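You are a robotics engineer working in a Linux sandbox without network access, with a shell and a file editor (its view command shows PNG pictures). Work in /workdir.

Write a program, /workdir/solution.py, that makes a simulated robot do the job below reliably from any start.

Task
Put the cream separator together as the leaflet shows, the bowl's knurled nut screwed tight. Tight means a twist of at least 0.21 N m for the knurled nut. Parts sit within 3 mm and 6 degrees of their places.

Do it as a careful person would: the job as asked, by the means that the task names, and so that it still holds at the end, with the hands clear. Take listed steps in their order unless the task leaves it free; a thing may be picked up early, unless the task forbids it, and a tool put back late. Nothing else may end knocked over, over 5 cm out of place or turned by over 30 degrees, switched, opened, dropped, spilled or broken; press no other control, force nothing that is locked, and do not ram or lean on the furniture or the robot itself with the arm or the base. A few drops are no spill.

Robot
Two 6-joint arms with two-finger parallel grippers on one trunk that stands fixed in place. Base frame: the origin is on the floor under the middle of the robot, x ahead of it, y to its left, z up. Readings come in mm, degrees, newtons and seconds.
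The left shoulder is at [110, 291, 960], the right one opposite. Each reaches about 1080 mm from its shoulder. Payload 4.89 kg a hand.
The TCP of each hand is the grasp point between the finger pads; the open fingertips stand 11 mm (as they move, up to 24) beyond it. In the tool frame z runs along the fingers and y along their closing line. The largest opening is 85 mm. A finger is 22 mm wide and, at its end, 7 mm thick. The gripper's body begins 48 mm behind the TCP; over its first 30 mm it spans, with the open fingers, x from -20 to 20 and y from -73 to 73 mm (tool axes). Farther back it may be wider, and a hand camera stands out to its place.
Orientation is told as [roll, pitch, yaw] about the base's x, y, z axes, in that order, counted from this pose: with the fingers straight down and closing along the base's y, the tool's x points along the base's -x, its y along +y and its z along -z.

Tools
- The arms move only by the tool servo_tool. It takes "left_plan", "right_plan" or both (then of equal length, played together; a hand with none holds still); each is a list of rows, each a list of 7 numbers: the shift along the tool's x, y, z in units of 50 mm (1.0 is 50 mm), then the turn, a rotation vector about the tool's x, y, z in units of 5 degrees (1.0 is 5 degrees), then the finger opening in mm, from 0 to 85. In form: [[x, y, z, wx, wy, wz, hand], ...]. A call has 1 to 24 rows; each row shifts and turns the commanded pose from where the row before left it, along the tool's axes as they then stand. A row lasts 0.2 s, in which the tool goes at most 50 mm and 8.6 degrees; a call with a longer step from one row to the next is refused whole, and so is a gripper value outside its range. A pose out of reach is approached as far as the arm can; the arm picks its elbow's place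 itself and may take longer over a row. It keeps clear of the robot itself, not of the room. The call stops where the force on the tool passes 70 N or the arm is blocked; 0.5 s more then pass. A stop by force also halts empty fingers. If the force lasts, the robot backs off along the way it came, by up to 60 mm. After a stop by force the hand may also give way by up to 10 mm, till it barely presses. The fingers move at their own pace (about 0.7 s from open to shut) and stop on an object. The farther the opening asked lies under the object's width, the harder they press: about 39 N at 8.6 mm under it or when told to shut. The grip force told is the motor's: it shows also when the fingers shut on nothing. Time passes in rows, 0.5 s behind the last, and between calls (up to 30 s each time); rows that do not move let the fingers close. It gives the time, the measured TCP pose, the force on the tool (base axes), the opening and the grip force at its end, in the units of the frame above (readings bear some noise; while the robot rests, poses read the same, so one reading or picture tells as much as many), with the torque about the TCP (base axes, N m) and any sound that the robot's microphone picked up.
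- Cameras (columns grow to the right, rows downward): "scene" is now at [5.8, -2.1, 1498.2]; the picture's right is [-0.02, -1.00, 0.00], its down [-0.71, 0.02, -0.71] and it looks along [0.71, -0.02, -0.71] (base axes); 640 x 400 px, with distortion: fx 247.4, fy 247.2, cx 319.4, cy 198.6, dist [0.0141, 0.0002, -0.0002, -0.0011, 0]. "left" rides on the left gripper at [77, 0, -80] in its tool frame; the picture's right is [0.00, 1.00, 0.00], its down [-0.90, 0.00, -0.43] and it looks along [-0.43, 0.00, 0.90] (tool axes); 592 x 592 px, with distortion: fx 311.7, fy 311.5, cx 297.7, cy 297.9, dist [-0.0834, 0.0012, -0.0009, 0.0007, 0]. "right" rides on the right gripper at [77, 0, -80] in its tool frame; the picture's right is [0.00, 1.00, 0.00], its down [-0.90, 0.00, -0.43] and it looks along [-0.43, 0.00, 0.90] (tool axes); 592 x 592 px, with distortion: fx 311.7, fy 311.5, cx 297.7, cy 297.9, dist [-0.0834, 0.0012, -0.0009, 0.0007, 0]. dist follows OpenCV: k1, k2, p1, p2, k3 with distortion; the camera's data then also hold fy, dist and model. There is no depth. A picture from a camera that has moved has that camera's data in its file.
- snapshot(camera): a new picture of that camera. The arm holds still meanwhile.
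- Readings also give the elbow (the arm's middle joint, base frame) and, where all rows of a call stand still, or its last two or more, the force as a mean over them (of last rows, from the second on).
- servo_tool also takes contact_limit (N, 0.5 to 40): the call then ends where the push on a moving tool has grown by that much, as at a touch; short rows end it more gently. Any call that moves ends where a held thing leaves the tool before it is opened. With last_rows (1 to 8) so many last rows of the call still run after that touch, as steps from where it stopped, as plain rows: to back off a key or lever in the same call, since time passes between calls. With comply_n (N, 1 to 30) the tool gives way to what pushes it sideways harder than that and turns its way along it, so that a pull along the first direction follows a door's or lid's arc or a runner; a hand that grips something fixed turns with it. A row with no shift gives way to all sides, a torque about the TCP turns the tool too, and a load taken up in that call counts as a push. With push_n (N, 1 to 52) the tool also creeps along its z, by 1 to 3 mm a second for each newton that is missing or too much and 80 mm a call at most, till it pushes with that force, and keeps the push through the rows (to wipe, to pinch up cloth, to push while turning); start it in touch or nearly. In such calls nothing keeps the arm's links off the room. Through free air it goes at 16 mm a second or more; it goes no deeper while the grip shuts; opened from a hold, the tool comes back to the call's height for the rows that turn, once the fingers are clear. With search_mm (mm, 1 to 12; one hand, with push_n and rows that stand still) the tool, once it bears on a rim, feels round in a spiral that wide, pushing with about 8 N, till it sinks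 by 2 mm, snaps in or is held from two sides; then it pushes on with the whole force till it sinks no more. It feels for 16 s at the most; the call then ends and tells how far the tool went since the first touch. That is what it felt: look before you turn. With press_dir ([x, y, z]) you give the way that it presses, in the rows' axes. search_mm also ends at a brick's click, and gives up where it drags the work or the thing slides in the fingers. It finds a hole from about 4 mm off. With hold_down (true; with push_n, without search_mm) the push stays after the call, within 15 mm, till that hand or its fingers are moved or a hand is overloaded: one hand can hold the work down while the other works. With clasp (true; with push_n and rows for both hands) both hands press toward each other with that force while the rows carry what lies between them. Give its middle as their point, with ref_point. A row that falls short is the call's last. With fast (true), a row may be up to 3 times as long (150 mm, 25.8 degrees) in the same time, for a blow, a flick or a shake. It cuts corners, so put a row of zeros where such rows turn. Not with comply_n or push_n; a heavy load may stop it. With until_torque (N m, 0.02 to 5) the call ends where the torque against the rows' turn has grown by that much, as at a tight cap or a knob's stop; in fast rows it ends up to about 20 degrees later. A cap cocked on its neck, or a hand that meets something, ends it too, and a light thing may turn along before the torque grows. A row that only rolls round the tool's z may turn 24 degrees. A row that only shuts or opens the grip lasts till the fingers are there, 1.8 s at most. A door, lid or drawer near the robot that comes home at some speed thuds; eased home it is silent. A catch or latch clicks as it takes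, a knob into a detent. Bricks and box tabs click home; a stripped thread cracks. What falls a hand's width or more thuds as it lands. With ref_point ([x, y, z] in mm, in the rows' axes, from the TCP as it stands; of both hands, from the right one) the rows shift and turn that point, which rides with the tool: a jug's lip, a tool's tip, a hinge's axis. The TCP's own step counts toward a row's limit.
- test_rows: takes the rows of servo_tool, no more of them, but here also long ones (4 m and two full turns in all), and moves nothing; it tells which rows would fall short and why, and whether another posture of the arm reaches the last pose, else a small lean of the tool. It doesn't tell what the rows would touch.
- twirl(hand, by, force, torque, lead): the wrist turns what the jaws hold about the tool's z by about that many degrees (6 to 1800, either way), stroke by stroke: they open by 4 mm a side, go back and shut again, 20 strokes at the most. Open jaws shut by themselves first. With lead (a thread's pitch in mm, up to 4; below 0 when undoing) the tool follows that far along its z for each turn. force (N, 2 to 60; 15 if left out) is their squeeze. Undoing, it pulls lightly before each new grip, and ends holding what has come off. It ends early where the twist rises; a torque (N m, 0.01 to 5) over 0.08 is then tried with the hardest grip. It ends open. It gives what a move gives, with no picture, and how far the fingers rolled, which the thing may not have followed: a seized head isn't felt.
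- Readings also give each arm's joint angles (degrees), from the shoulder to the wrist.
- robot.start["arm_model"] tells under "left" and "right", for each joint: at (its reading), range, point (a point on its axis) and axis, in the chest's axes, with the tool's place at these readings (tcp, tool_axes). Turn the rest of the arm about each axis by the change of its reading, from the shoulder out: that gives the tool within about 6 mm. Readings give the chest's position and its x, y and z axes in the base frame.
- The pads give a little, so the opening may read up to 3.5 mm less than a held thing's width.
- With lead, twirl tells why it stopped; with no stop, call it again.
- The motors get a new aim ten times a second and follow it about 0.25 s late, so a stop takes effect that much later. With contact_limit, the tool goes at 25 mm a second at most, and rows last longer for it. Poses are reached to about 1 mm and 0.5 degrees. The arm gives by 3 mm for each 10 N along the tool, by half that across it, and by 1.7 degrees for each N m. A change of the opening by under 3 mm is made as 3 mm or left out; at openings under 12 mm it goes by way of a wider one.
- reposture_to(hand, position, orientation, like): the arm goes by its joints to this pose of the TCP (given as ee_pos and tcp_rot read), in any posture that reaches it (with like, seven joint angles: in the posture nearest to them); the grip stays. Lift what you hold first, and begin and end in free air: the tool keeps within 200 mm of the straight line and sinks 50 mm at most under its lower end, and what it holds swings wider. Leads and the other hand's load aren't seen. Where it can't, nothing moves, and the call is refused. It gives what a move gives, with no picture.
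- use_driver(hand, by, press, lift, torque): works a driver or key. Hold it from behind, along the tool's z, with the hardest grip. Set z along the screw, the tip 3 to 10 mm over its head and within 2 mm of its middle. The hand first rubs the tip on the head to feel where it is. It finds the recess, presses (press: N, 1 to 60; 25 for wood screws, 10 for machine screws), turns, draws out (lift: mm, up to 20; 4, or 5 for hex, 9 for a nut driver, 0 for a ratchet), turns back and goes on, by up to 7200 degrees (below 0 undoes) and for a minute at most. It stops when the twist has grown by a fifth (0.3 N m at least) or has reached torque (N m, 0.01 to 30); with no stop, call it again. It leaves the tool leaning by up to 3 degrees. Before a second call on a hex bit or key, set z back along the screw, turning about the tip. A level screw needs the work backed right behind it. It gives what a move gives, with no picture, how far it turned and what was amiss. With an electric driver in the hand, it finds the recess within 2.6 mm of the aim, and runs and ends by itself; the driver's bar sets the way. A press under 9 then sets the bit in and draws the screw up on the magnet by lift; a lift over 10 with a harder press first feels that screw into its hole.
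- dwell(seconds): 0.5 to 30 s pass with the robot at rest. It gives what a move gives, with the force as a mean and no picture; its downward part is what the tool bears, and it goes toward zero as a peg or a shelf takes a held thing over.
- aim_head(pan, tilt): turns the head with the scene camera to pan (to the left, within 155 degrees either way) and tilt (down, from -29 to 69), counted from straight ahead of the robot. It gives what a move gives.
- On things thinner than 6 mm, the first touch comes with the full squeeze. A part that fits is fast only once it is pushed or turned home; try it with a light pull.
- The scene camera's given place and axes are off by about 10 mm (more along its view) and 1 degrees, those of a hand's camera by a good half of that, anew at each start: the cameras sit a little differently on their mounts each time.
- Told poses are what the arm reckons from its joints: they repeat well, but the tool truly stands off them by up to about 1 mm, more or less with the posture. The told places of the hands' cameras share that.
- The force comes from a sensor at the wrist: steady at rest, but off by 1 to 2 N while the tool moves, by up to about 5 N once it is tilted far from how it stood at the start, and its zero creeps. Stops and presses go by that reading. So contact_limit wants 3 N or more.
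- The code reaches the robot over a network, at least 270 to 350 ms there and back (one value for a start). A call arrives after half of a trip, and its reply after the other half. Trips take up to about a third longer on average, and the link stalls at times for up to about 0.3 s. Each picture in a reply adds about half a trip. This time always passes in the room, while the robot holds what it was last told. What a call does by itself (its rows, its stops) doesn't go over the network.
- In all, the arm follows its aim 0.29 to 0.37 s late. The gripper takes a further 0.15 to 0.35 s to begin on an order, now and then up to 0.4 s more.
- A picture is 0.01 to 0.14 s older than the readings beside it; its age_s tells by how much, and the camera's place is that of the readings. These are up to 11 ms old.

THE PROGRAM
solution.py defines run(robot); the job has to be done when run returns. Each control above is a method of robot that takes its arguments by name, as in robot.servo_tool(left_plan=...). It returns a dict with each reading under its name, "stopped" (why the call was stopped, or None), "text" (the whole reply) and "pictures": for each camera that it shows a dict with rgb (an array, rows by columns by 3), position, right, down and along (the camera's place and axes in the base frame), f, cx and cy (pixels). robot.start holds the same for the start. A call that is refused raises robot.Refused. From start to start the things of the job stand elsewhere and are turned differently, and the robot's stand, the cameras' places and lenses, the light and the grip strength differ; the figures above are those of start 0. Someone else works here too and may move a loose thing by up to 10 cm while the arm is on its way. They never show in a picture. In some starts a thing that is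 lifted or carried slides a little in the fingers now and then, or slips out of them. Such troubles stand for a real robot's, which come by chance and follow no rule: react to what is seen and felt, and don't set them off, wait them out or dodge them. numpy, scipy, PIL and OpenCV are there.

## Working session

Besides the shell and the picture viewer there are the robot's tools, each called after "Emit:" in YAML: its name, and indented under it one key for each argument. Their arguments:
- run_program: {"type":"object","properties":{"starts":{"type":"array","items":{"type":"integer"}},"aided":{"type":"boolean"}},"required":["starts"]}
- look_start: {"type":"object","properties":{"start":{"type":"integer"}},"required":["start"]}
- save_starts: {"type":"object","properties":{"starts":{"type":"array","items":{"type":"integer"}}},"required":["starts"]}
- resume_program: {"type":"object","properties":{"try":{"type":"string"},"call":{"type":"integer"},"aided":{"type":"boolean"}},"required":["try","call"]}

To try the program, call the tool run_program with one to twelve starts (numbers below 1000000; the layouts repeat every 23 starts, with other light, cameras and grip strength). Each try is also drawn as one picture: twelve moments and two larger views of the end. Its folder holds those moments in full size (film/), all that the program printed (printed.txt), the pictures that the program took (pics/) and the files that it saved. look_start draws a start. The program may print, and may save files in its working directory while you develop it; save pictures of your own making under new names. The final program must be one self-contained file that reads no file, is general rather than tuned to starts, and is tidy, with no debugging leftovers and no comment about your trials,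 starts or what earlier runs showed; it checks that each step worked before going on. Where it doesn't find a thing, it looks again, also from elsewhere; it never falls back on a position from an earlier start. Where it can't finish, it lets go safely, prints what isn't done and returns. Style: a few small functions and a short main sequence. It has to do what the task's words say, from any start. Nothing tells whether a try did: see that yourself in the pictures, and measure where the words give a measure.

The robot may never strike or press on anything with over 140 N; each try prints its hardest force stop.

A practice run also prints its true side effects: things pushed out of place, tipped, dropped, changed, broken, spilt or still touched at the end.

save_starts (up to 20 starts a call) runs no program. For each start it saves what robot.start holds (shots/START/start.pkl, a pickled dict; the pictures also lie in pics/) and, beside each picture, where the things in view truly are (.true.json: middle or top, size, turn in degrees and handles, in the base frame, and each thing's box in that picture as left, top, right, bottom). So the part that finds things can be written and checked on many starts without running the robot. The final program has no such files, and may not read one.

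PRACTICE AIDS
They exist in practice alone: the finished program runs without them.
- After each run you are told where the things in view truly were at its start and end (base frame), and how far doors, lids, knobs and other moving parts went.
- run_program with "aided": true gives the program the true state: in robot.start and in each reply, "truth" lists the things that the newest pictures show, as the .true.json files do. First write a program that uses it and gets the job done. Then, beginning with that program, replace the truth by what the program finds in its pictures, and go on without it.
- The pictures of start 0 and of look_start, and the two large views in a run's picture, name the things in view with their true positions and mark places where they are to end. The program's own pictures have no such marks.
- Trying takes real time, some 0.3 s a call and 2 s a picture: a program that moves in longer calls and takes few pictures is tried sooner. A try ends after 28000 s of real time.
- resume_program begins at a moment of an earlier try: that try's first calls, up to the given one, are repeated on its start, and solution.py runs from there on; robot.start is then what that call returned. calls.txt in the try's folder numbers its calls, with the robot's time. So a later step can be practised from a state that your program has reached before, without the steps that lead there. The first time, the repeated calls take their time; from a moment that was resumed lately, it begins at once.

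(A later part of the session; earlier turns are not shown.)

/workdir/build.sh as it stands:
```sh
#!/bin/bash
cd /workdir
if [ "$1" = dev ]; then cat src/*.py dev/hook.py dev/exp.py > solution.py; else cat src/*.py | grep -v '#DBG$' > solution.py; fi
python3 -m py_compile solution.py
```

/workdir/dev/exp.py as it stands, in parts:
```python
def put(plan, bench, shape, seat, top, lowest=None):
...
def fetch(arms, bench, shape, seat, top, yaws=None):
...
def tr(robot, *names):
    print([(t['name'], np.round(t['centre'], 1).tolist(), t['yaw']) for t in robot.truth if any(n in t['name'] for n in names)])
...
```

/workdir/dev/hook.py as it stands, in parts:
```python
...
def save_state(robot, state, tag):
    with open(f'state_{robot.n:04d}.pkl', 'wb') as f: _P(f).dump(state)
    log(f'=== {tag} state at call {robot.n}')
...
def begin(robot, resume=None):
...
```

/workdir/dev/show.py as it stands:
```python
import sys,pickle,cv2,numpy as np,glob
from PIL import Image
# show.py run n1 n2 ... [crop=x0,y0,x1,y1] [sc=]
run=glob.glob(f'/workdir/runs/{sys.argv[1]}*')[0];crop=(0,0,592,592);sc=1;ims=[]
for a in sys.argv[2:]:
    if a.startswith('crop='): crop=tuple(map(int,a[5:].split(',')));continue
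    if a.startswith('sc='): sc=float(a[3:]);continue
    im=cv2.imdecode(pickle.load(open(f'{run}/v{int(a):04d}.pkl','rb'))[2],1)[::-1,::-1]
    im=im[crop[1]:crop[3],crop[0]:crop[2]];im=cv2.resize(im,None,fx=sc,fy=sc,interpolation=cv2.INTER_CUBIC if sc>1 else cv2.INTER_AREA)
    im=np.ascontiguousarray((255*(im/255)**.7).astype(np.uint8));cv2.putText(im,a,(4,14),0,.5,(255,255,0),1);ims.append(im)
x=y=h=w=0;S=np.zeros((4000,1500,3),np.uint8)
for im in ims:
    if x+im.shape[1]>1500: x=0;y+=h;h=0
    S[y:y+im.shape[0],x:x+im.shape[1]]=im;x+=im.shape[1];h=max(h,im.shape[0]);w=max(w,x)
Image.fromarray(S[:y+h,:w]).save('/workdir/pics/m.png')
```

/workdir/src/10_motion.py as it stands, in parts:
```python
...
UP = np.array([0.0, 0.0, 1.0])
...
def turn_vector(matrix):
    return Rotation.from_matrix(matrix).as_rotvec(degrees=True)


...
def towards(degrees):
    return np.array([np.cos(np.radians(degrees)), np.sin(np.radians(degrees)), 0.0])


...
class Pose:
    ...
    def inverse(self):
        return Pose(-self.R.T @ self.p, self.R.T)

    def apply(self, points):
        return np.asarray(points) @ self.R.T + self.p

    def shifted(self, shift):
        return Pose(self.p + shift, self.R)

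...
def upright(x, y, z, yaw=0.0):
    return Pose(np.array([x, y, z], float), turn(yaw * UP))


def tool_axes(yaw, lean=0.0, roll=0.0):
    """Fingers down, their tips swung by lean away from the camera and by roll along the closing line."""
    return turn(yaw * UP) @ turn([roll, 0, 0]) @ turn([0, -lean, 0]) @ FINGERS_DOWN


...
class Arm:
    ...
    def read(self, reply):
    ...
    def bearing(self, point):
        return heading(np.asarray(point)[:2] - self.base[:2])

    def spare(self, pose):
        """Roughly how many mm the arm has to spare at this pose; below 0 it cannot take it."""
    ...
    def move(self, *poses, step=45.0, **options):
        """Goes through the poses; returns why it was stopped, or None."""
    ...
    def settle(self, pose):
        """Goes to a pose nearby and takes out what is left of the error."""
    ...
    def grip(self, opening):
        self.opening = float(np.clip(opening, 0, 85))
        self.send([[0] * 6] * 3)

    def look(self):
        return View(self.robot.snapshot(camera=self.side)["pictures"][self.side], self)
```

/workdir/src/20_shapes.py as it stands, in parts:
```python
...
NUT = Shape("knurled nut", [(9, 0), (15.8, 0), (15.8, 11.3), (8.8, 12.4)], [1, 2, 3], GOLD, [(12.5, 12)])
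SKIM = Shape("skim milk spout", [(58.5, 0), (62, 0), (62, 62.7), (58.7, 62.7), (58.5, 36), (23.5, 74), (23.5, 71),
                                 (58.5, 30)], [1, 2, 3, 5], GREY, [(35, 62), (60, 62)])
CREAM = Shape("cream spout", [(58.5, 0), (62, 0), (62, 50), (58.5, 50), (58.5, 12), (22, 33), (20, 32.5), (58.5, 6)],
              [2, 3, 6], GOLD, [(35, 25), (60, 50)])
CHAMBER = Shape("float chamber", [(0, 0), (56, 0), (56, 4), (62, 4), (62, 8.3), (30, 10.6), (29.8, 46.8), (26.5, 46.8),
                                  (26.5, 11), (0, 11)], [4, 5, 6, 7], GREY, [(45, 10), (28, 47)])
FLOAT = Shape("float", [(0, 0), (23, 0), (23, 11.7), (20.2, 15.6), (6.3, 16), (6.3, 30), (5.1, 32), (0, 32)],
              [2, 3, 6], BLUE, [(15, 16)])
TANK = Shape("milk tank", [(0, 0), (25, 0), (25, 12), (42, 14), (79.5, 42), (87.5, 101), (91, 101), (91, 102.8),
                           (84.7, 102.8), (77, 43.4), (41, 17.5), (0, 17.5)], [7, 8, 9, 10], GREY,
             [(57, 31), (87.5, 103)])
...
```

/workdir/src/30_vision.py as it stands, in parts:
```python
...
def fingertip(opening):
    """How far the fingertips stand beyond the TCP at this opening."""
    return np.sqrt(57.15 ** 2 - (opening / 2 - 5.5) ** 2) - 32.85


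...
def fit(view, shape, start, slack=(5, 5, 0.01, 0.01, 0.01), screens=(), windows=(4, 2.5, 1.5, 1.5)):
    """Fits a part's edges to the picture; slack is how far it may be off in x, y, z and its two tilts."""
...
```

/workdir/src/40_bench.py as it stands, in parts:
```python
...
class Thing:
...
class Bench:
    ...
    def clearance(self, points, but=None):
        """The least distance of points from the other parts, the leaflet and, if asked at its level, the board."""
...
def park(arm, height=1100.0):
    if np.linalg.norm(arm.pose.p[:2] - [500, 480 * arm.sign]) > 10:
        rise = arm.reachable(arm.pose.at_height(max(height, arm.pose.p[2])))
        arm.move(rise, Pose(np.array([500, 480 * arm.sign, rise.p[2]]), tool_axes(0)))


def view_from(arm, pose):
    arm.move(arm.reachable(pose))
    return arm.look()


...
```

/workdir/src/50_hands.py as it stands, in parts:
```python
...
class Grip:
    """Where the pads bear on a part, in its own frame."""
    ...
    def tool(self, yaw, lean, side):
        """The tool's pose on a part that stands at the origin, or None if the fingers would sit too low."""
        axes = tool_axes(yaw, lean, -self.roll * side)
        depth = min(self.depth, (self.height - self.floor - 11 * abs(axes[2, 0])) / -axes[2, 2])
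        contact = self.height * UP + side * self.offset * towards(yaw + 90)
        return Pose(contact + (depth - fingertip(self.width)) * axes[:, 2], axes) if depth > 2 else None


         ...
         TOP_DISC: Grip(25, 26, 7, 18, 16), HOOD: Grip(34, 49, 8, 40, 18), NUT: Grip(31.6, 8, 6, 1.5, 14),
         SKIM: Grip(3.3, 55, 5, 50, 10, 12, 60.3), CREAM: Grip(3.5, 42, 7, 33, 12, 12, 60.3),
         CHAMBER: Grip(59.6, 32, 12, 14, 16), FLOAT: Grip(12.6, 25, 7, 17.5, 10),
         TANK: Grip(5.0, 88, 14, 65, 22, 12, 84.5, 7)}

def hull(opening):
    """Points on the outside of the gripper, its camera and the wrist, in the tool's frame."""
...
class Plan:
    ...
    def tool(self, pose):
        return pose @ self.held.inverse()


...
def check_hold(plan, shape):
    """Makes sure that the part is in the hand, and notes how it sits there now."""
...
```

Emit:
resume_program:
  try: "009_start0"
  call: 58

```text
start 0: the program ran to its end; ended at 529 s after 173 calls; force stops 0; side effects: sep nut is still touched; picture: runs/012_start0/film.png
truly, at the start (base frame, mm): bowl base middle [655.0, 524.0, 781.0], turned -161.0 degrees; rubber seal middle [825.0, 268.0, 766.0], turned -90.0 degrees; cone disc middle [655.0, 183.0, 771.0], turned -90.0 degrees; cone disc middle [655.0, 268.0, 771.0], turned -90.0 degrees; cone disc middle [654.0, 353.0, 771.0], turned -90.0 degrees; cone disc middle [740.0, 183.0, 771.0], turned -90.0 degrees; cone disc middle [740.0, 268.0, 771.0], turned -90.0 degrees; cone disc middle [739.0, 353.0, 771.0], turned -90.0 degrees; necked top disc middle [825.0, 183.0, 778.0], turned -90.0 degrees; bowl hood middle [871.0, 494.0, 768.0], turned 143.0 degrees; skim milk spout middle [686.0, -232.0, 777.0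], turned 88.0 degrees; cream spout middle [975.0, -172.0, 765.0], turned 180.0 degrees; float chamber middle [668.0, -433.0, 763.0], turned 13.0 degrees; float middle [630.0, 70.0, 756.0], turned -32.0 degrees; milk tank middle [882.0, -469.0, 791.0], turned 6.0 degrees; tap peg middle [748.0, 112.0, 747.0], turned -92.0 degrees
truly, at the end (base frame, mm): bowl base middle [750.0, 0.0, 875.0], turned 158.0 degrees; rubber seal middle [750.0, 0.0, 845.0], turned -121.0 degrees; bowl hood middle [750.0, 0.0, 876.0], turned 105.0 degrees; skim milk spout middle [686.0, -232.0, 777.0], turned 88.0 degrees; cream spout middle [975.0, -172.0, 765.0], turned 180.0 degrees; float chamber middle [668.0, -433.0, 763.0], turned 13.0 degrees; float middle [630.0, 70.0, 756.0], turned -32.0 degrees; milk tank middle [882.0, -469.0, 791.0], turned 6.0 degrees; tap peg middle [748.0, 112.0, 747.0], turned -92.0 degrees; knurled nut middle [750.0, 0.0, 919.0], turned 67.0 degrees; drying board middle [740.0, 268.0, 761.0], turned -90.0 degrees; leaflet middle [1158.0, 157.0, 873.0], turned -100.0 degrees
put rubber seal free [750.36  -0.1  851.76] [ 0.  -0.2 -0.7]
  sits [750.71  -1.13 844.34] [ 1.86 -0.05  0.  ] 0.75 0.88
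put cone disc free [750.25  -0.37 853.4 ] [-0.1  0.9  0. ]
  sits [749.77   0.04 849.55] [-0.06  0.21  0.  ] 0.95 0.77
put cone disc free [749.55  -0.29 853.7 ] [-0.6  0.4 -0.1]
  sits [749.28  -0.09 852.95] [0.   0.18 0.  ] 0.84 0.78
put cone disc free [750.45  -1.19 855.4 ] [-0.3  0.7  1.2]
  sits [749.54  -0.57 854.35] [0.66 0.13 0.  ] 0.9 0.77
put cone disc stop [750.12  -0.4  858.1 ] [-0.7  0.9  1.6]
  sits [750.02  -0.27 857.8 ] [0.44 0.19 0.  ] 0.77 0.77
put cone disc stop [750.05  -0.79 859.1 ] [-0.7  0.8  0.2]
  sits [749.79  -1.03 859.72] [ 0.08 -0.08  0.  ] 0.8 0.76
put cone disc stop [750.95  -0.14 863.  ] [-0.8  0.7  1. ]
  sits [750.01  -0.03 863.14] [-0.29  0.11  0.  ] 0.76 0.77
put necked top disc stop [750.18  -0.35 864.7 ] [-0.4  1.   0.5]
  sits [750.24  -0.45 865.17] [ 0.06 -0.11  0.  ] 0.75 0.84
put bowl hood stop [750.91  -0.34 847.3 ] [-0.6  0.6  0.8]
  sits [750.82  -0.65 847.27] [-0.06 -0.14  0.  ] 0.79 0.92
the knurled nut is not where it was
nut [750.3   -0.42 912.81] [0.3 0.3 0.5]
```

```bash
cd /workdir; sed -n '/=== bowl hood/,$p' runs/012_start0/log.txt | cut -c1-220; grep -E 'hold rubber|spot rubber' runs/012_start0/log.txt; L=$(grep snap runs/012_start0/log.txt | sed 's/.*#//;s/ .*//'); python3 dev/show.py 012 crop=110,60,480,390 $(echo "$L" | sed -n '2p;4p;5p') $(echo "$L" | tail -7 | sed -n '1p;2p;4p;6p;7p')
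```

```text
=== bowl hood state at call 214
plan knurled nut left (np.float64(-13.501638490929707), array([0., 0., 0.])) -17.856417624489485 0.0
  #215 servo l t501.4 [912.4, 215.6, 800.8] [0.0, 0.0, -13.7] F[-0.3, 0.3, 0.3] M[-0.04, -0.03, 0.03] w85.1 g0.0   
  #216 snap left
spot knurled nut [911.46 215.1  740.  ] [ 0.36 -0.54  0.  ] 0.0 0.0 1.0
  #217 servo l t504.1 [911.8, 215.4, 911.6] [0.0, 0.0, -13.7] F[-0.3, 1.0, -0.5] M[-0.12, -0.02, -0.01] w85.1 g0.0   
  #218 snap left
plan knurled nut left (np.float64(-18.170769701763902), array([-0., -6., -0.])) -13.187286413655286 8.680064686702963
  #219 servo l t507.7 [941.9, 130.5, 801.0] [0.0, -5.8, -18.2] F[-0.2, 0.9, 0.7] M[-0.13, -0.01, 0.0] w85.1 g0.1   
  #220 snap left
spot knurled nut [943.92 130.35 740.03] [0.13 0.42 0.03] 0.93 1.0 1.0
  #221 servo l t509.7 [942.8, 130.4, 785.8] [0.2, -6.3, -18.2] F[-0.1, 0.3, 0.9] M[-0.04, 0.01, 0.01] w45.2 g0.0   
  #222 servo l t511.3 [942.9, 130.4, 785.9] [0.2, -6.3, -18.2] F[0.2, 0.4, 0.7] M[-0.06, 0.05, 0.02] w45.2 g0.0   
  #223 servo l t513.8 [941.9, 131.3, 765.6] [0.1, -5.9, -18.1] F[-0.5, 0.1, 0.0] M[-0.03, -0.05, 0.01] w45.2 g0.1 {'contact_limit': 5}  
  #224 servo l t516.1 [941.8, 131.3, 765.8] [0.0, -5.8, -18.1] F[-0.7, 0.5, 0.5] M[-0.04, -0.09, 0.0] w31.7 g38.8   
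  #225 servo l t518.5 [941.7, 131.2, 796.1] [0.1, -5.9, -18.1] F[-0.5, 0.5, -0.9] M[-0.07, -0.06, -0.01] w31.7 g38.8   
  #226 snap left
hold knurled nut [ 0.27 -0.09  0.04] [ 0.25 -1.24 -0.  ] 0.7 1.0 0.9
  #227 servo l t522.9 [747.6, 1.6, 956.7] [-0.1, -5.6, -31.4] F[-0.3, 0.2, 0.0] M[-0.03, -0.01, 0.01] w31.7 g38.7   
  #228 snap left
hold knurled nut [0.41 0.11 0.21] [ 0.27 -1.09  0.  ] 0.62 1.0 0.88
  #229 servo l t525.3 [748.2, 0.8, 945.5] [-0.2, -6.0, -31.3] F[-0.1, 0.2, -0.1] M[-0.02, 0.02, 0.0] w31.7 g38.3 {'contact_limit': 8}  
=== nut above state at call 229
  #230 servo l t528.0 [748.3, 0.9, 938.6] [-0.2, -6.0, -31.3] F[0.3, 0.3, 0.5] M[-0.05, 0.01, 0.02] w31.7 g38.2 {'contact_limit': 4} stopped in row 9 (left hand): the force on the tool changed by as much as was asked; th
  #231 snap left
=== nut on state at call 231
spot rubber seal [824.73 269.01 764.02] [-0.34  1.02  0.02] 0.7 1.0 1.0
hold rubber seal [-0.33  0.95  2.12] [-5.5  -0.04  0.  ] 0.61 1.0 0.78
hold rubber seal [0.23 0.84 2.25] [-5.6  -0.25  0.  ] 0.64 0.9 0.78
```

View /workdir/pics/m.png

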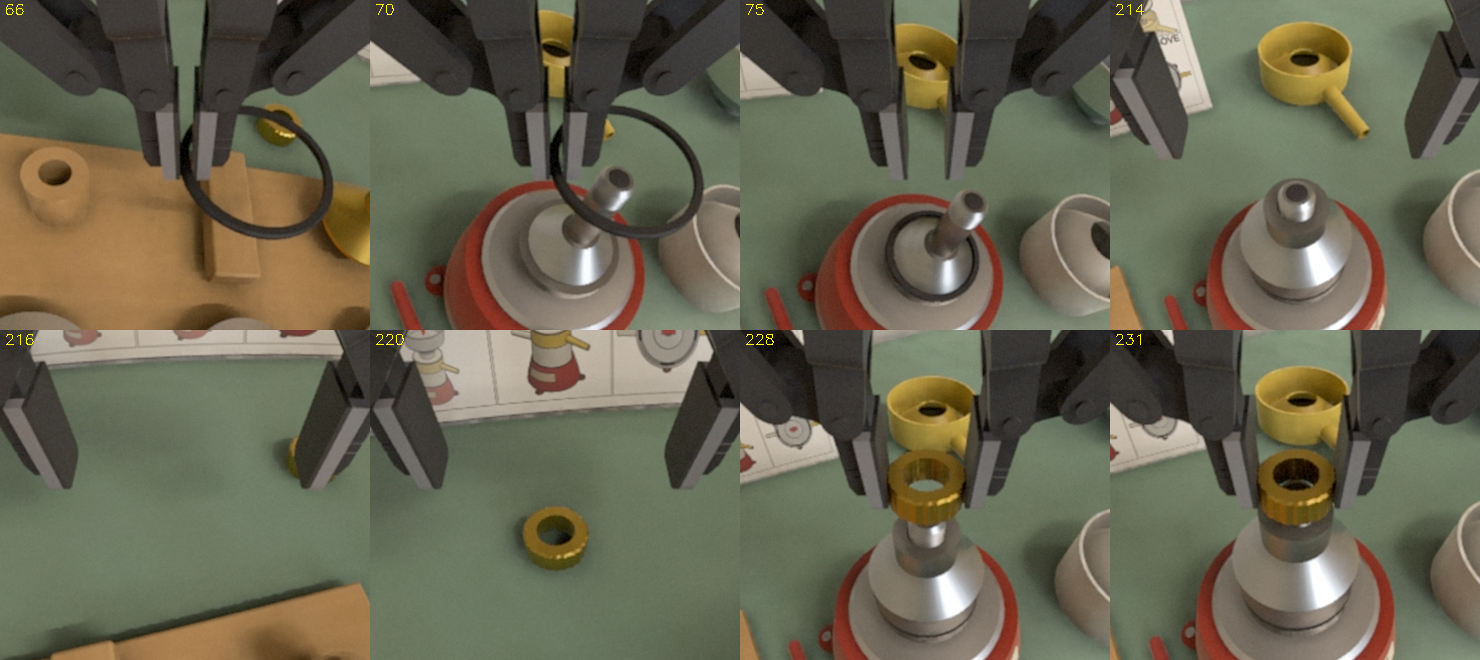

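```bash
cd /workdir
cp dev/exp_put.py dev/exp.py; cat >> dev/exp.py <<'EOF'
def run(robot):
    robot, arms, bench = begin(robot, '/workdir/runs/012_start0/state_0231.pkl')
    a = arms[0]
    def nut(z):
        v = a.look(); s = max((fit(v, NUT, upright(*a.centre, z + d), (1, 1, 4, 3, 3)) for d in (-6, -3, 0, 3)), key=lambda s: s.worth)
        print('nut', s.pose.p, turn_vector(s.pose.R), round(s.match, 2)); tr(robot, 'nut', 'hood', 'base'); return s.pose.p[2]
    a.grip(50); z = nut(912.8)
    T = lambda z: Pose(np.r_[a.centre, z + 2.5 + fingertip(31.6)], tool_axes(a.bearing(a.centre)))
    a.move(T(z), step=5., contact_limit=5); a.settle(T(z)); a.grip(40)
    for by in (360, 720, 1440):
        r = a.read(robot.twirl(hand='left', by=by, lead=1.5, torque=0.3))
        print([l for l in r['text'].split('\n') if not l.startswith(('right', 'chest', 'head', 'left_j', 'left_el', 'truth'))], [k for k in r if not k.startswith(('left', 'right'))])
        a.opening = a.width
        z = nut(z - 2)
EOF
./build.sh dev
```

```text
(no output)
```

Emit:
resume_program:
  try: "012_start0"
  call: 231
  aided: true

```text
start 0: the program ran to its end; ended at 693 s after 10 calls; force stops 0; side effects: none; picture: runs/013_start0/film.png
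truly, at the start (base frame, mm): bowl base middle [655.0, 524.0, 781.0], turned -161.0 degrees; rubber seal middle [825.0, 268.0, 766.0], turned -90.0 degrees; cone disc middle [655.0, 183.0, 771.0], turned -90.0 degrees; cone disc middle [655.0, 268.0, 771.0], turned -90.0 degrees; cone disc middle [654.0, 353.0, 771.0], turned -90.0 degrees; cone disc middle [740.0, 183.0, 771.0], turned -90.0 degrees; cone disc middle [740.0, 268.0, 771.0], turned -90.0 degrees; cone disc middle [739.0, 353.0, 771.0], turned -90.0 degrees; necked top disc middle [825.0, 183.0, 778.0], turned -90.0 degrees; bowl hood middle [871.0, 494.0, 768.0], turned 143.0 degrees; skim milk spout middle [686.0, -232.0, 777.0], turned 88.0 degrees; cream spout middle [975.0, -172.0, 765.0], turned 180.0 degrees; float chamber middle [668.0, -433.0, 763.0], turned 13.0 degrees; float middle [630.0, 70.0, 756.0], turned -32.0 degrees; milk tank middle [882.0, -469.0, 791.0], turned 6.0 degrees; tap peg middle [748.0, 112.0, 747.0], turned -92.0 degrees
truly, at the end (base frame, mm): bowl base middle [750.0, 0.0, 874.0], turned 134.0 degrees; rubber seal middle [751.0, 0.0, 845.0], turned -145.0 degrees; bowl hood middle [751.0, -1.0, 875.0], turned 82.0 degrees; skim milk spout middle [686.0, -232.0, 777.0], turned 88.0 degrees; cream spout middle [975.0, -172.0, 765.0], turned 180.0 degrees; float chamber middle [668.0, -433.0, 763.0], turned 13.0 degrees; float middle [630.0, 70.0, 756.0], turned -32.0 degrees; milk tank middle [882.0, -469.0, 791.0], turned 6.0 degrees; tap peg middle [748.0, 112.0, 747.0], turned -92.0 degrees; knurled nut middle [750.0, 0.0, 917.0], turned 113.0 degrees; drying board middle [740.0, 268.0, 761.0], turned -90.0 degrees; leaflet middle [1158.0, 157.0, 873.0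], turned -100.0 degrees
nut [750.23  -0.6  913.35] [-1.03 -0.53  0.  ] 0.76
[('bowl base', [750.0, 0.0, 874.0], 158.0), ('bowl hood', [750.0, 0.0, 875.0], 105.0), ('knurled nut', [750.0, 0.0, 919.0], 67.0)]
['time: 566.0', 'left_ee_pos: [749.5, 0.0, 939.7]', 'left_tcp_rot: [0.6, 0.0, -31.6]', 'left_force: [-0.7, 0.4, 0.3]', 'left_mean force: [-0.72, 0.54, 0.26]', 'left_moment: [-0.05, -0.08, 0.0]', 'left_grip_width: 47.5', 'left_gripper_force: 0.1', 'fingers rolled: 360.0', 'strokes: 4'] ['stopped', 'text', 'time', 'chest position', 'chest axes', 'head pan, tilt', 'fingers rolled', 'strokes', 'truth', 'pictures']
nut [749.79  -0.34 913.09] [-0.34 -0.58  0.  ] 0.81
[('bowl base', [749.0, 0.0, 874.0], -122.0), ('bowl hood', [750.0, 1.0, 875.0], -174.0), ('knurled nut', [749.0, 0.0, 919.0], 67.0)]
['time: 621.9', 'left_ee_pos: [750.2, -0.4, 938.7]', 'left_tcp_rot: [1.0, 0.5, -31.4]', 'left_force: [-0.4, 1.0, 0.6]', 'left_mean force: [-0.52, 1.07, 0.45]', 'left_moment: [-0.12, -0.05, 0.01]', 'left_grip_width: 47.2', 'left_gripper_force: 0.1', 'fingers rolled: 720.0', 'strokes: 6'] ['stopped', 'text', 'time', 'chest position', 'chest axes', 'head pan, tilt', 'fingers rolled', 'strokes', 'truth', 'pictures']
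nut [750.56  -0.   912.32] [ 0.18 -0.21  0.  ] 0.79
[('bowl base', [750.0, 0.0, 874.0], 111.0), ('bowl hood', [751.0, -1.0, 875.0], 59.0), ('knurled nut', [750.0, 0.0, 918.0], 72.0)]
['time: 692.0', 'left_ee_pos: [750.5, -1.2, 938.6]', 'left_tcp_rot: [-0.5, -0.1, -171.5]', 'left_force: [-0.6, 0.4, 0.1]', 'left_mean force: [-0.32, 0.32, 0.14]', 'left_moment: [-0.05, -0.08, -0.01]', 'left_grip_width: 47.2', 'left_gripper_force: 0.1', 'fingers rolled: 1040.0', 'strokes: 7'] ['stopped', 'text', 'time', 'chest position', 'chest axes', 'head pan, tilt', 'fingers rolled', 'strokes', 'truth', 'pictures']
nut [749.92  -0.69 910.61] [-1.24  1.07  0.  ] 0.57
[('bowl base', [750.0, 0.0, 874.0], 134.0), ('bowl hood', [751.0, -1.0, 875.0], 82.0), ('knurled nut', [750.0, 0.0, 917.0], 113.0)]
```

```bash
cd /workdir && cp dev/exp_put.py dev/exp.py; cat >> dev/exp.py <<'EOF'
def run(robot):
    robot, arms, bench = begin(robot, '/workdir/runs/012_start0/state_0231.pkl')
    a, b = arms
    def nut(z):
        v = a.look(); s = max((fit(v, NUT, upright(*a.centre, z + d), (1, 1, 4, 3, 3)) for d in (-6, -3, 0, 3)), key=lambda s: s.worth)
        print('nut', s.pose.p, turn_vector(s.pose.R), round(s.match, 2)); tr(robot, 'nut', 'hood', 'base'); return s.pose.p[2]
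    a.grip(50); z = 912.8
    T = lambda z: Pose(np.r_[a.centre, z + 3 + fingertip(31.6)], tool_axes(a.bearing(a.centre)))
    a.move(T(z), step=5., contact_limit=5); a.settle(T(z)); a.grip(40)
    g = Grip(68, 12, 9, -5, 17); H = upright(*b.centre, 833) @ g.tool(b.bearing(b.centre), 58, 0)
    back = H.shifted(-70 * H.R[:, 2])
    print(b.spare(H), b.spare(back), bench.clearance(H.apply(hull(85))))
    b.move(back.shifted(-100 * towards(b.bearing(b.centre)) + 100 * UP), back); b.look()
    b.move(H, step=5., contact_limit=5); b.settle(H); b.grip(55); b.look(); print(b.pose.p - H.p, b.width, b.force)
    save_state(robot, (arms, bench), 'held')
    for by in (720, 1800):
        r = a.read(robot.twirl(hand='left', by=by, lead=1.5, torque=0.3))
        print([l for l in r['text'].split('\n') if not l.startswith(('right', 'chest', 'head', 'left_j', 'left_el', 'truth'))], r['stopped'], r['right_moment'], r['right_force'])
        a.opening = a.width
        z = nut(z - 3)
        save_state(robot, (arms, bench), 'twirled')
    robot.snapshot(camera='scene')
EOF
./build.sh dev
```

```text
(no output)
```

Emit:
resume_program:
  try: "012_start0"
  call: 231
  aided: true

```text
start 0: the program ran to its end; ended at 675 s after 14 calls; force stops 0; side effects: sep bowl is still touched; sep seal is still touched; sep hood is still touched; picture: runs/014_start0/film.png
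truly, at the start (base frame, mm): bowl base middle [655.0, 524.0, 781.0], turned -161.0 degrees; rubber seal middle [825.0, 268.0, 766.0], turned -90.0 degrees; cone disc middle [655.0, 183.0, 771.0], turned -90.0 degrees; cone disc middle [655.0, 268.0, 771.0], turned -90.0 degrees; cone disc middle [654.0, 353.0, 771.0], turned -90.0 degrees; cone disc middle [740.0, 183.0, 771.0], turned -90.0 degrees; cone disc middle [740.0, 268.0, 771.0], turned -90.0 degrees; cone disc middle [739.0, 353.0, 771.0], turned -90.0 degrees; necked top disc middle [825.0, 183.0, 778.0], turned -90.0 degrees; bowl hood middle [871.0, 494.0, 768.0], turned 143.0 degrees; skim milk spout middle [686.0, -232.0, 777.0], turned 88.0 degrees; cream spout middle [975.0, -172.0, 765.0], turned 180.0 degrees; float chamber middle [668.0, -433.0, 763.0], turned 13.0 degrees; float middle [630.0, 70.0, 756.0], turned -32.0 degrees; milk tank middle [882.0, -469.0, 791.0], turned 6.0 degrees; tap peg middle [748.0, 112.0, 747.0], turned -92.0 degrees
truly, at the end (base frame, mm): bowl base middle [750.0, 0.0, 875.0], turned 158.0 degrees; rubber seal middle [750.0, 0.0, 845.0], turned -122.0 degrees; bowl hood middle [750.0, 0.0, 876.0], turned 105.0 degrees; skim milk spout middle [686.0, -232.0, 777.0], turned 88.0 degrees; cream spout middle [975.0, -172.0, 765.0], turned 180.0 degrees; float chamber middle [668.0, -433.0, 763.0], turned 13.0 degrees; float middle [630.0, 70.0, 756.0], turned -32.0 degrees; tap peg middle [748.0, 112.0, 747.0], turned -92.0 degrees; knurled nut middle [750.0, 0.0, 912.0], turned 115.0 degrees; drying board middle [740.0, 268.0, 761.0], turned -90.0 degrees; leaflet middle [1158.0, 157.0, 873.0], turned -100.0 degrees
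284.0857048134761 348.71506592004334 9.271723305752658
[-0.25 -0.39  0.33] 67.7 [ 0.4 -0.6  0.9]
['time: 602.6', 'left_ee_pos: [750.1, -0.7, 937.1]', 'left_tcp_rot: [0.8, 0.3, -31.5]', 'left_force: [-0.1, 0.7, 0.4]', 'left_mean force: [-0.12, 0.64, 0.48]', 'left_moment: [-0.09, -0.01, 0.0]', 'left_grip_width: 47.5', 'left_gripper_force: 0.1', 'fingers rolled: 720.0', 'strokes: 6'] None [0.09, 0.1, 0.1] [0.6, -0.8, 0.4]
nut [750.26  -0.71 910.45] [-0.88  0.02  0.  ] 0.77
[('bowl base', [750.0, 0.0, 875.0], 158.0), ('bowl hood', [751.0, 0.0, 876.0], 105.0), ('knurled nut', [750.0, 0.0, 916.0], 68.0)]
['time: 673.5', 'left_ee_pos: [749.5, -1.2, 933.8]', 'left_tcp_rot: [-1.0, 0.3, -170.4]', 'left_force: [-0.7, 0.6, 0.6]', 'left_mean force: [-0.31, 0.62, 0.56]', 'left_moment: [-0.07, -0.09, 0.0]', 'left_grip_width: 47.2', 'left_gripper_force: 0.0', 'fingers rolled: 1040.0', 'strokes: 7'] None [0.05, 0.14, 0.08] [0.6, -1.2, 0.0]
nut [749.67  -0.5  906.52] [-0.09  2.92  0.  ] 0.59
[('bowl base', [750.0, 0.0, 875.0], 158.0), ('bowl hood', [750.0, 0.0, 876.0], 105.0), ('knurled nut', [750.0, 0.0, 912.0], 115.0)]
```

```bash
cd /workdir && cut -c1-330 runs/014_start0/log.txt | tail -9; cat runs/014_start0/calls.txt | tail -4 | cut -c1-400; ls runs/014_start0/pics | tail -4
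```

```text
  #240 snap right
=== held state at call 240
  #241 twirl l t602.6 [750.1, -0.7, 937.1] [0.8, 0.3, -31.5] F[-0.1, 0.7, 0.4] M[-0.09, -0.01, 0.0] w47.5 g0.1 {'hand': 'left', 'by': 720, 'lead': 1.5, 'torque': 0.3}  ['fingers rolled: 720.0', 'strokes: 6']
  #242 snap left
=== twirled state at call 242
  #243 twirl l t673.5 [749.5, -1.2, 933.8] [-1.0, 0.3, -170.4] F[-0.7, 0.6, 0.6] M[-0.07, -0.09, 0.0] w47.2 g0.0 {'hand': 'left', 'by': 1800, 'lead': 1.5, 'torque': 0.3}  ['fingers rolled: 1040.0', 'strokes: 7']
  #244 snap left
=== twirled state at call 244
  #245 snap scene
242 603.0 s snapshot
243 673.5 s twirl
244 673.9 s snapshot
245 674.5 s snapshot
288_left.json
288_left.png
289_scene.json
289_scene.png
```

```bash
cd /workdir && cp dev/exp_put.py dev/exp.py; cat >> dev/exp.py <<'EOF'
def run(robot):
    robot, arms, bench = begin(robot, '/workdir/runs/014_start0/state_0244.pkl')
    a, b = arms
    def nut(z):
        v = a.look(); s = max((fit(v, NUT, upright(*a.centre, z + d), (1, 1, 4, 3, 3)) for d in (-6, -3, 0, 3)), key=lambda s: s.worth)
        print('nut', s.pose.p, turn_vector(s.pose.R), round(s.match, 2)); tr(robot, 'nut', 'hood', 'base'); return s.pose.p[2]
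    T = lambda z: Pose(np.r_[a.centre, z + 3 + fingertip(31.6)], tool_axes(a.bearing(a.centre)))
    z = 906.5
    for by in (1000, 200):
        a.move(T(z)); a.settle(T(z))
        r = a.read(robot.twirl(hand='left', by=by, lead=1.35, torque=0.3))
        print([l for l in r['text'].split('\n') if not l.startswith(('right', 'chest', 'head', 'left_j', 'left_el', 'truth'))], r['stopped'], r['right_moment'], r['right_force'], [k for k in r if not k.startswith(('left', 'right'))])
        a.opening = a.width
        z = nut(z)
        save_state(robot, (arms, bench), 'twirled')
        if r['stopped']: break
    b.grip(85); b.move(b.pose.shifted(-70 * b.pose.R[:, 2]), step=10.); park(b)
    a.opening = 85.; a.move(T(z + 40)); nut(z)
    bench.stack.append(Thing(NUT, upright(*a.centre, z)))
    save_state(robot, (arms, bench), 'tight')
    for shape, seat, top, yaws in [(SKIM, 817, 920, [90]), (CREAM, 878, 920, [-90]), (CHAMBER, 925, 935, None), (FLOAT, 936, 975, None), (TANK, 962, 985, None)]:
        plan = fetch(arms, bench, shape, seat, top, yaws)
        put(plan, bench, shape, seat, top, seat - 15)
        tr(robot, shape.name)
        save_state(robot, (arms, bench), shape.name)
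EOF
./build.sh dev; python3 dev/show.py 014 sc=0.8 236 240 244
```

```text
(no output)
```

View /workdir/runs/014_start0/pics/289_scene.png

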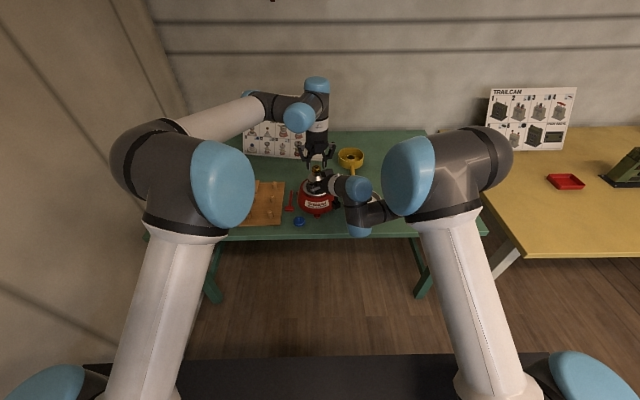

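Emit:
resume_program:
  try: "014_start0"
  call: 244
  aided: true

```text
start 0: the program crashed; ended at 935 s after 92 calls; force stops 0; side effects: sep tank is still touched; picture: runs/015_start0/film.png
truly, at the start (base frame, mm): bowl base middle [655.0, 524.0, 781.0], turned -161.0 degrees; rubber seal middle [825.0, 268.0, 766.0], turned -90.0 degrees; cone disc middle [655.0, 183.0, 771.0], turned -90.0 degrees; cone disc middle [655.0, 268.0, 771.0], turned -90.0 degrees; cone disc middle [654.0, 353.0, 771.0], turned -90.0 degrees; cone disc middle [740.0, 183.0, 771.0], turned -90.0 degrees; cone disc middle [740.0, 268.0, 771.0], turned -90.0 degrees; cone disc middle [739.0, 353.0, 771.0], turned -90.0 degrees; necked top disc middle [825.0, 183.0, 778.0], turned -90.0 degrees; bowl hood middle [871.0, 494.0, 768.0], turned 143.0 degrees; skim milk spout middle [686.0, -232.0, 777.0], turned 88.0 degrees; cream spout middle [975.0, -172.0, 765.0], turned 180.0 degrees; float chamber middle [668.0, -433.0, 763.0], turned 13.0 degrees; float middle [630.0, 70.0, 756.0], turned -32.0 degrees; milk tank middle [882.0, -469.0, 791.0], turned 6.0 degrees; tap peg middle [748.0, 112.0, 747.0], turned -92.0 degrees
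truly, at the end (base frame, mm): skim milk spout middle [751.0, 39.0, 854.0], turned -89.0 degrees; cream spout middle [751.0, -40.0, 898.0], turned -90.0 degrees; float chamber middle [750.0, 0.0, 939.0], turned 46.0 degrees; float middle [750.0, -1.0, 943.0], turned -32.0 degrees; milk tank middle [884.0, -474.0, 813.0], turned 4.0 degrees; tap peg middle [748.0, 112.0, 747.0], turned -92.0 degrees
0.0]', 'left_grip_width: 47.9', 'left_gripper_force: 0.1', 'fingers rolled: 397.0', 'strokes: 5', 'stopped: the twist at the wrist rose to the torque asked for'] the twist at the wrist rose to the torque asked for [0.04, 0.16, 0.09] [0.9, -0.8, 0.4] ['stopped', 'text', 'time', 'chest position', 'chest axes', 'head pan, tilt', 'fingers rolled', 'strokes', 'truth', 'pictures']
nut [750.36  -0.24 904.77] [-0.65  0.2   0.  ] 0.76
[('bowl base', [750.0, 0.0, 875.0], 159.0), ('bowl hood', [751.0, 0.0, 875.0], 106.0), ('knurled nut', [750.0, 0.0, 910.0], 67.0)]
nut [750.11  -0.56 905.01] [-0.72  0.84  0.  ] 0.69
[('bowl base', [750.0, 0.0, 874.0], 159.0), ('bowl hood', [751.0, 0.0, 875.0], 106.0), ('knurled nut', [750.0, 0.0, 910.0], 67.0)]
put skim milk spout stop [749.63  -0.93 817.1 ] [-0.3  1.   0.4]
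  sits [750.94  -0.74 817.56] [-0.06  0.03  0.  ] 0.94 0.89
[('skim milk spout', [751.0, 39.0, 854.0], -89.0)]
put cream spout stop [750.43  -0.37 873.1 ] [ 0.6 -0.1  1.7]
  sits [751.07  -0.62 873.23] [ 0.03 -0.05  0.  ] 0.77 0.91
[('cream spout', [751.0, -40.0, 898.0], -90.0)]
put float chamber stop [750.02   0.15 915.8 ] [-0.4 -0.5  1.9]
  sits [749.85   0.2  917.81] [0.03 0.03 0.  ] 0.68 1.0
[('float chamber', [750.0, 0.0, 939.0], 46.0)]
put float stop [750.35  -1.11 926.9 ] [-0.6  0.5  0.6]
  sits [750.32  -1.07 926.92] [0.2  1.32 0.  ] 0.61 1.0
[('float chamber', [750.0, 0.0, 939.0], 46.0), ('float', [750.0, -1.0, 943.0], -32.0)]
the milk tank is not in the hand
Traceback (most recent call last):
  File "solution.py", line 902, in fetch
    pick(plan, bench, thing); return plan
    ~~~~^^^^^^^^^^^^^^^^^^^^
  File "solution.py", line 823, in pick
    check_hold(plan, thing.shape)
    ~~~~~~~~~~^^^^^^^^^^^^^^^^^^^
  File "solution.py", line 798, in check_hold
    raise Trouble(f"the {shape.name} is not in the hand")
<run_path>.Trouble: the milk tank is not in the hand

During handling of the above exception, another exception occurred:

Traceback (most recent call last):
  File "solution.py", line 929, in run
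    plan = fetch(arms, bench, shape, seat, top, yaws)
  File "solution.py", line 904, in fetch
    print(e); bench.loose.remove(thing); plan.arm.opening = 85.
              ~~~~~~~~~~~~~~~~~~^^^^^^^
ValueError: list.remove(x): x not in list
```

```bash
cd /workdir
grep -E '^(spot|hold|plan|===)' runs/015_start0/log.txt | cut -c1-150;  sed -n '/=== float state/,$p' runs/015_start0/log.txt | cut -c1-200; grep -E 'g3[0-9]' runs/015_start0/log.txt | sed 's/.* w/w/' | cut -c1-12 | cut -d' ' -f1 | uniq | tr '\n' ' '; L=$(grep snap runs/015_start0/log.txt | sed 's/.*#//;s/ .*//'); python3 dev/show.py 015 sc=0.6 $(echo "$L" | tail -17 | sed -n '1p;3p;4p;7p;8p;11p;16p;17p')
```

```text
=== twirled state at call 248
=== tight state at call 253
plan skim milk spout left (np.float64(-54.28979240678668), array([ 0.,  0., -0.])) 90.0 10.771034899964103
spot skim milk spout [ 687.38 -192.53  740.23] [-0.14 -0.37  0.23] 0.93 1.0 0.89
hold skim milk spout [-0.82 -0.11  0.38] [0.12 0.09 0.  ] 0.79 1.0 0.51
hold skim milk spout [1.16 0.26 0.47] [-0.05 -0.07  0.  ] 0.8 1.0 0.51
=== skim milk spout state at call 272
plan cream spout right (np.float64(-5.470002956477451), array([ -0., -18.,  -0.])) -90.0 22.816959428863118
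spot cream spout [1014.69 -171.92  740.25] [-0.95  0.4   0.25] 0.83 0.71 0.92
hold cream spout [-0.34 -1.09  0.56] [ 0.4   0.03 -0.  ] 0.63 0.91 0.44
hold cream spout [ 0.99 -0.11  0.39] [0.48 0.16 0.  ] 0.55 0.73 0.43
=== cream spout state at call 292
plan float chamber right (np.float64(-1.1934282016602715), array([0., 0., 0.])) 32.48568575518833 0.0
spot float chamber [ 668.7  -432.73  740.43] [ 0.25 -0.05  0.43] 0.41 1.0 1.0
hold float chamber [0.13 0.27 2.1 ] [-0.18 -1.35  0.  ] 0.69 1.0 0.58
hold float chamber [-0.28  0.29  2.  ] [-0.14 -1.26  0.  ] 0.75 1.0 0.58
=== float chamber state at call 311
plan float left (np.float64(-31.568570292658666), array([0., 0., 0.])) 0.21051417723947452 0.0
spot float [629.67  69.93 740.01] [ 0.14 -0.12  0.01] 0.84 1.0 1.0
hold float [ 0.12  0.24 -0.55] [0.95 1.42 0.  ] 0.79 0.5 0.59
hold float [-0.07  0.25 -0.55] [1.11 1.55 0.  ] 0.63 0.5 0.59
=== float state at call 328
plan milk tank right (np.float64(-13.356350916540332), array([ 7., -0., -0.])) 34.64860847006839 0.5306401467827124
spot milk tank [ 882.63 -468.51  740.14] [ 0.27 -0.28  0.14] 0.74 1.0 0.79
=== float state at call 328
plan milk tank right (np.float64(-13.356350916540332), array([ 7., -0., -0.])) 34.64860847006839 0.5306401467827124
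  #329 servo l t919.5 [499.7, 479.6, 1101.6] [0.4, 0.0, 0.1] F[-0.1, 0.6, -0.6] M[-0.07, -0.02, -0.02] w22.4 g0.0   
  #330 servo r t923.4 [862.4, -551.5, 892.1] [6.9, 0.1, -13.4] F[-0.2, -0.3, 0.4] M[0.02, -0.03, -0.02] w85.1 g0.0   
  #331 snap right
spot milk tank [ 882.63 -468.51  740.14] [ 0.27 -0.28  0.14] 0.74 1.0 0.79
  #332 servo r t926.1 [862.8, -552.5, 876.7] [7.0, -0.1, -13.4] F[0.2, -0.5, 0.8] M[0.05, 0.05, 0.0] w26.7 g0.0   
  #333 servo r t927.7 [862.8, -552.5, 876.7] [7.0, -0.1, -13.4] F[0.3, -0.3, 0.6] M[0.03, 0.05, 0.0] w26.7 g0.2   
  #334 servo r t930.7 [862.9, -551.8, 838.1] [7.0, -0.1, -13.4] F[0.2, -0.5, 1.0] M[0.04, 0.03, 0.01] w26.7 g0.0 {'contact_limit': 5}  
  #335 servo r t932.9 [862.6, -551.5, 838.8] [7.7, -0.1, -13.2] F[-0.7, 0.8, 3.0] M[0.43, -0.09, 0.15] w7.6 g39.4   
  #336 servo r t935.3 [863.4, -551.2, 868.2] [6.8, 0.1, -13.4] F[0.1, -0.2, -2.2] M[-0.17, 0.08, -0.03] w7.6 g38.9   
w4.3 was w5.0 was w59.1 was w12.9 was w7.6 
```

View /workdir/pics/m.png

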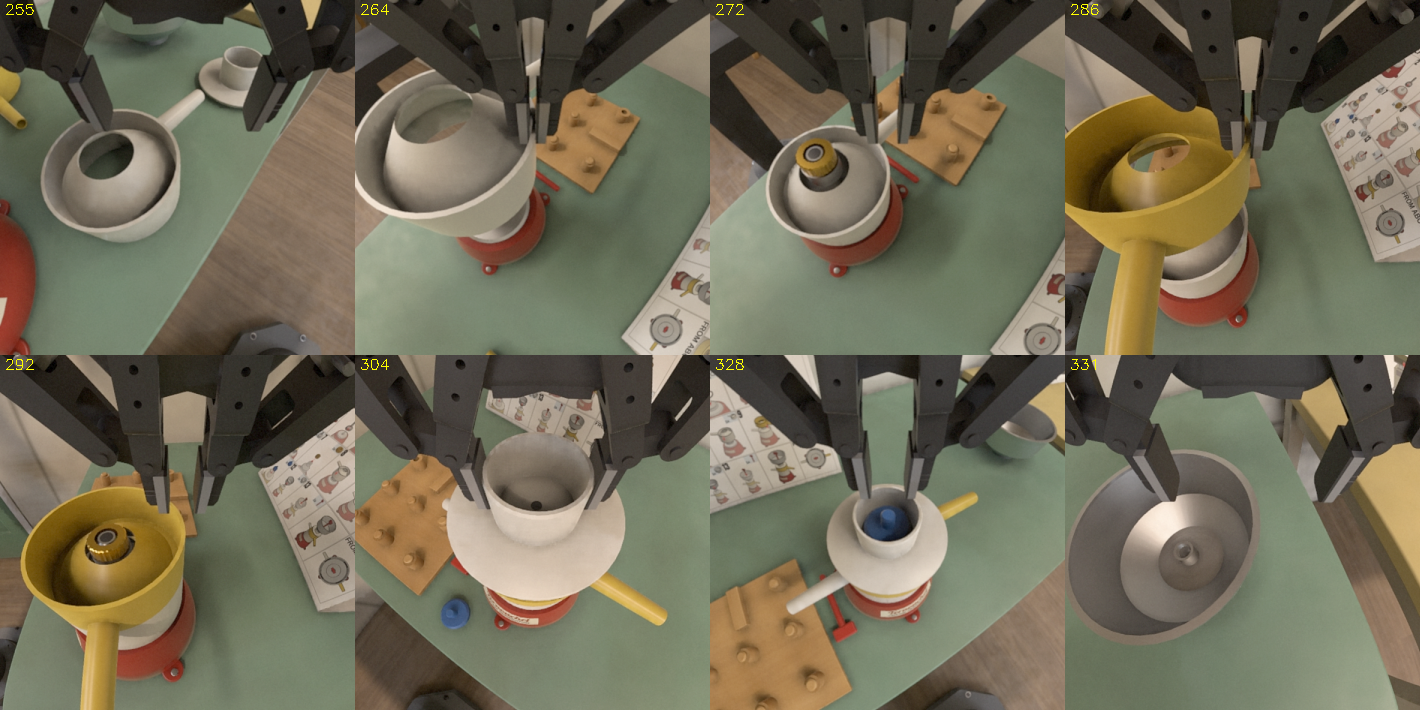

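```bash
cd /workdir && python3 - <<'EOF'
p='/workdir/src/50_hands.py';s=open(p).read()
s=s.replace("TANK: Grip(5.0, 88, 14, 65, 22, 12, 84.5, 7)","TANK: Grip(7.5, 88, 14, 65, 20, 12, 84.6, 13)").replace("SKIM: Grip(3.3,","SKIM: Grip(4.5,").replace("CREAM: Grip(3.5,","CREAM: Grip(4.8,")
open(p,'w').write(s)
EOF
cp dev/exp_put.py dev/exp.py; cat >> dev/exp.py <<'EOF'
def run(robot):
    robot, arms, bench = begin(robot, '/workdir/runs/015_start0/state_0328.pkl')
    a, b = arms
    plan = fetch(arms, bench, TANK, 958, 975); tr(robot, 'tank')
    for _ in range(2): plan.held = b.pose.inverse() @ check_hold(plan, TANK).pose
    put(plan, bench, TANK, 955, 975, 935); tr(robot, 'tank', 'float')
    save_state(robot, (arms, bench), 'tank')
    b.opening = 85.
    b.move(b.pose.shifted(20 * UP))
    for yaw, lean, z, back in [(0, 45, 1130, -30), (0, 0, 1085, 20), (60, 10, 1085, 0), (30, 20, 1120, 40)]:
        view_from(b, Pose(np.r_[b.centre, z] - back * towards(yaw), tool_axes(yaw, lean)))
    park(b, 1150)
    for p, yaw in [((690, 200, 880), -30), ((760, 230, 880), -80)]: a.opening = 85.; view_from(a, Pose(np.array(p, float), tool_axes(yaw, 20)))
EOF
./build.sh dev
```

```text
(no output)
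```

Emit:
resume_program:
  try: "015_start0"
  call: 328
  aided: true

```text
start 0: the program ran to its end; ended at 983 s after 33 calls; force stops 0; side effects: none; picture: runs/016_start0/film.png
truly, at the start (base frame, mm): bowl base middle [655.0, 524.0, 781.0], turned -161.0 degrees; rubber seal middle [825.0, 268.0, 766.0], turned -90.0 degrees; cone disc middle [655.0, 183.0, 771.0], turned -90.0 degrees; cone disc middle [655.0, 268.0, 771.0], turned -90.0 degrees; cone disc middle [654.0, 353.0, 771.0], turned -90.0 degrees; cone disc middle [740.0, 183.0, 771.0], turned -90.0 degrees; cone disc middle [740.0, 268.0, 771.0], turned -90.0 degrees; cone disc middle [739.0, 353.0, 771.0], turned -90.0 degrees; necked top disc middle [825.0, 183.0, 778.0], turned -90.0 degrees; bowl hood middle [871.0, 494.0, 768.0], turned 143.0 degrees; skim milk spout middle [686.0, -232.0, 777.0], turned 88.0 degrees; cream spout middle [975.0, -172.0, 765.0], turned 180.0 degrees; float chamber middle [668.0, -433.0, 763.0], turned 13.0 degrees; float middle [630.0, 70.0, 756.0], turned -32.0 degrees; milk tank middle [882.0, -469.0, 791.0], turned 6.0 degrees; tap peg middle [748.0, 112.0, 747.0], turned -92.0 degrees
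truly, at the end (base frame, mm): skim milk spout middle [751.0, 39.0, 854.0], turned -89.0 degrees; cream spout middle [751.0, -40.0, 898.0], turned -90.0 degrees; float chamber middle [750.0, -1.0, 939.0], turned 46.0 degrees; milk tank middle [750.0, -1.0, 1002.0], turned 39.0 degrees; tap peg middle [748.0, 112.0, 747.0], turned -92.0 degrees; drying board middle [740.0, 268.0, 761.0], turned -90.0 degrees; leaflet middle [1158.0, 157.0, 873.0], turned -100.0 degrees
[('milk tank', [885.0, -470.0, 821.0], 4.0)]
put milk tank stop [750.26   0.01 950.87] [-0.4 -0.3 -0.2]
  sits [750.33  -0.21 951.01] [ 0.03 -0.09  0.  ] 0.72 0.83
[('float chamber', [750.0, -1.0, 939.0], 46.0), ('float', [750.0, -1.0, 943.0], -32.0), ('milk tank', [750.0, -1.0, 1002.0], 39.0)]
```

```bash
cd /workdir && grep -E '^(spot|hold|plan|===)|w7' runs/016_start0/log.txt | cut -c1-170; L=$(grep snap runs/016_start0/log.txt | sed 's/.*#//;s/ .*//'); python3 dev/show.py 016 sc=0.62 $(echo "$L" | tail -9 | sed 2d)
```

```text
plan milk tank right (np.float64(-13.356350916540345), array([13.,  0.,  0.])) 34.64860847006839 0.5196088952420884
spot milk tank [ 882.54 -468.43  740.01] [ 0.18 -0.2   0.01] 0.74 1.0 0.84
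  #336 servo r t934.2 [862.2, -552.7, 837.9] [12.6, -0.5, -13.2] F[-0.8, -0.4, 1.0] M[-0.01, -0.04, 0.01] w7.6 g38.9   
  #337 servo r t936.6 [863.1, -552.9, 868.1] [12.5, -0.3, -13.3] F[0.0, 0.0, -2.1] M[-0.23, 0.06, -0.02] w7.6 g38.5   
hold milk tank [ 1.5  -0.78 -1.07] [-0.52  0.41 -0.  ] 0.63 1.0 0.48
hold milk tank [ 1.48 -0.84 -1.05] [-0.54  0.42  0.  ] 0.63 1.0 0.48
hold milk tank [-0.02 -0.08  0.04] [-0.01  0.02  0.  ] 0.62 1.0 0.48
  #341 servo r t943.5 [780.3, -81.7, 1089.9] [13.6, -1.1, 21.3] F[0.3, -0.4, -1.3] M[-0.19, -0.06, -0.02] w7.6 g39.1   
hold milk tank [ 0.07 -0.13 -0.25] [-0.08  0.05 -0.  ] 0.6 1.0 0.48
  #343 servo r t946.0 [779.0, -82.3, 1077.4] [13.1, -0.6, 21.3] F[-0.2, 0.0, -1.3] M[-0.23, -0.11, -0.02] w7.6 g38.8 {'contact_limit': 8}  
  #344 servo r t950.5 [779.5, -81.5, 1049.0] [13.2, -0.6, 21.3] F[-0.4, -0.3, -0.2] M[-0.15, -0.07, 0.0] w7.6 g38.9 {'contact_limit': 4} stopped in row 18 (right hand): t
=== tank state at call 347
```

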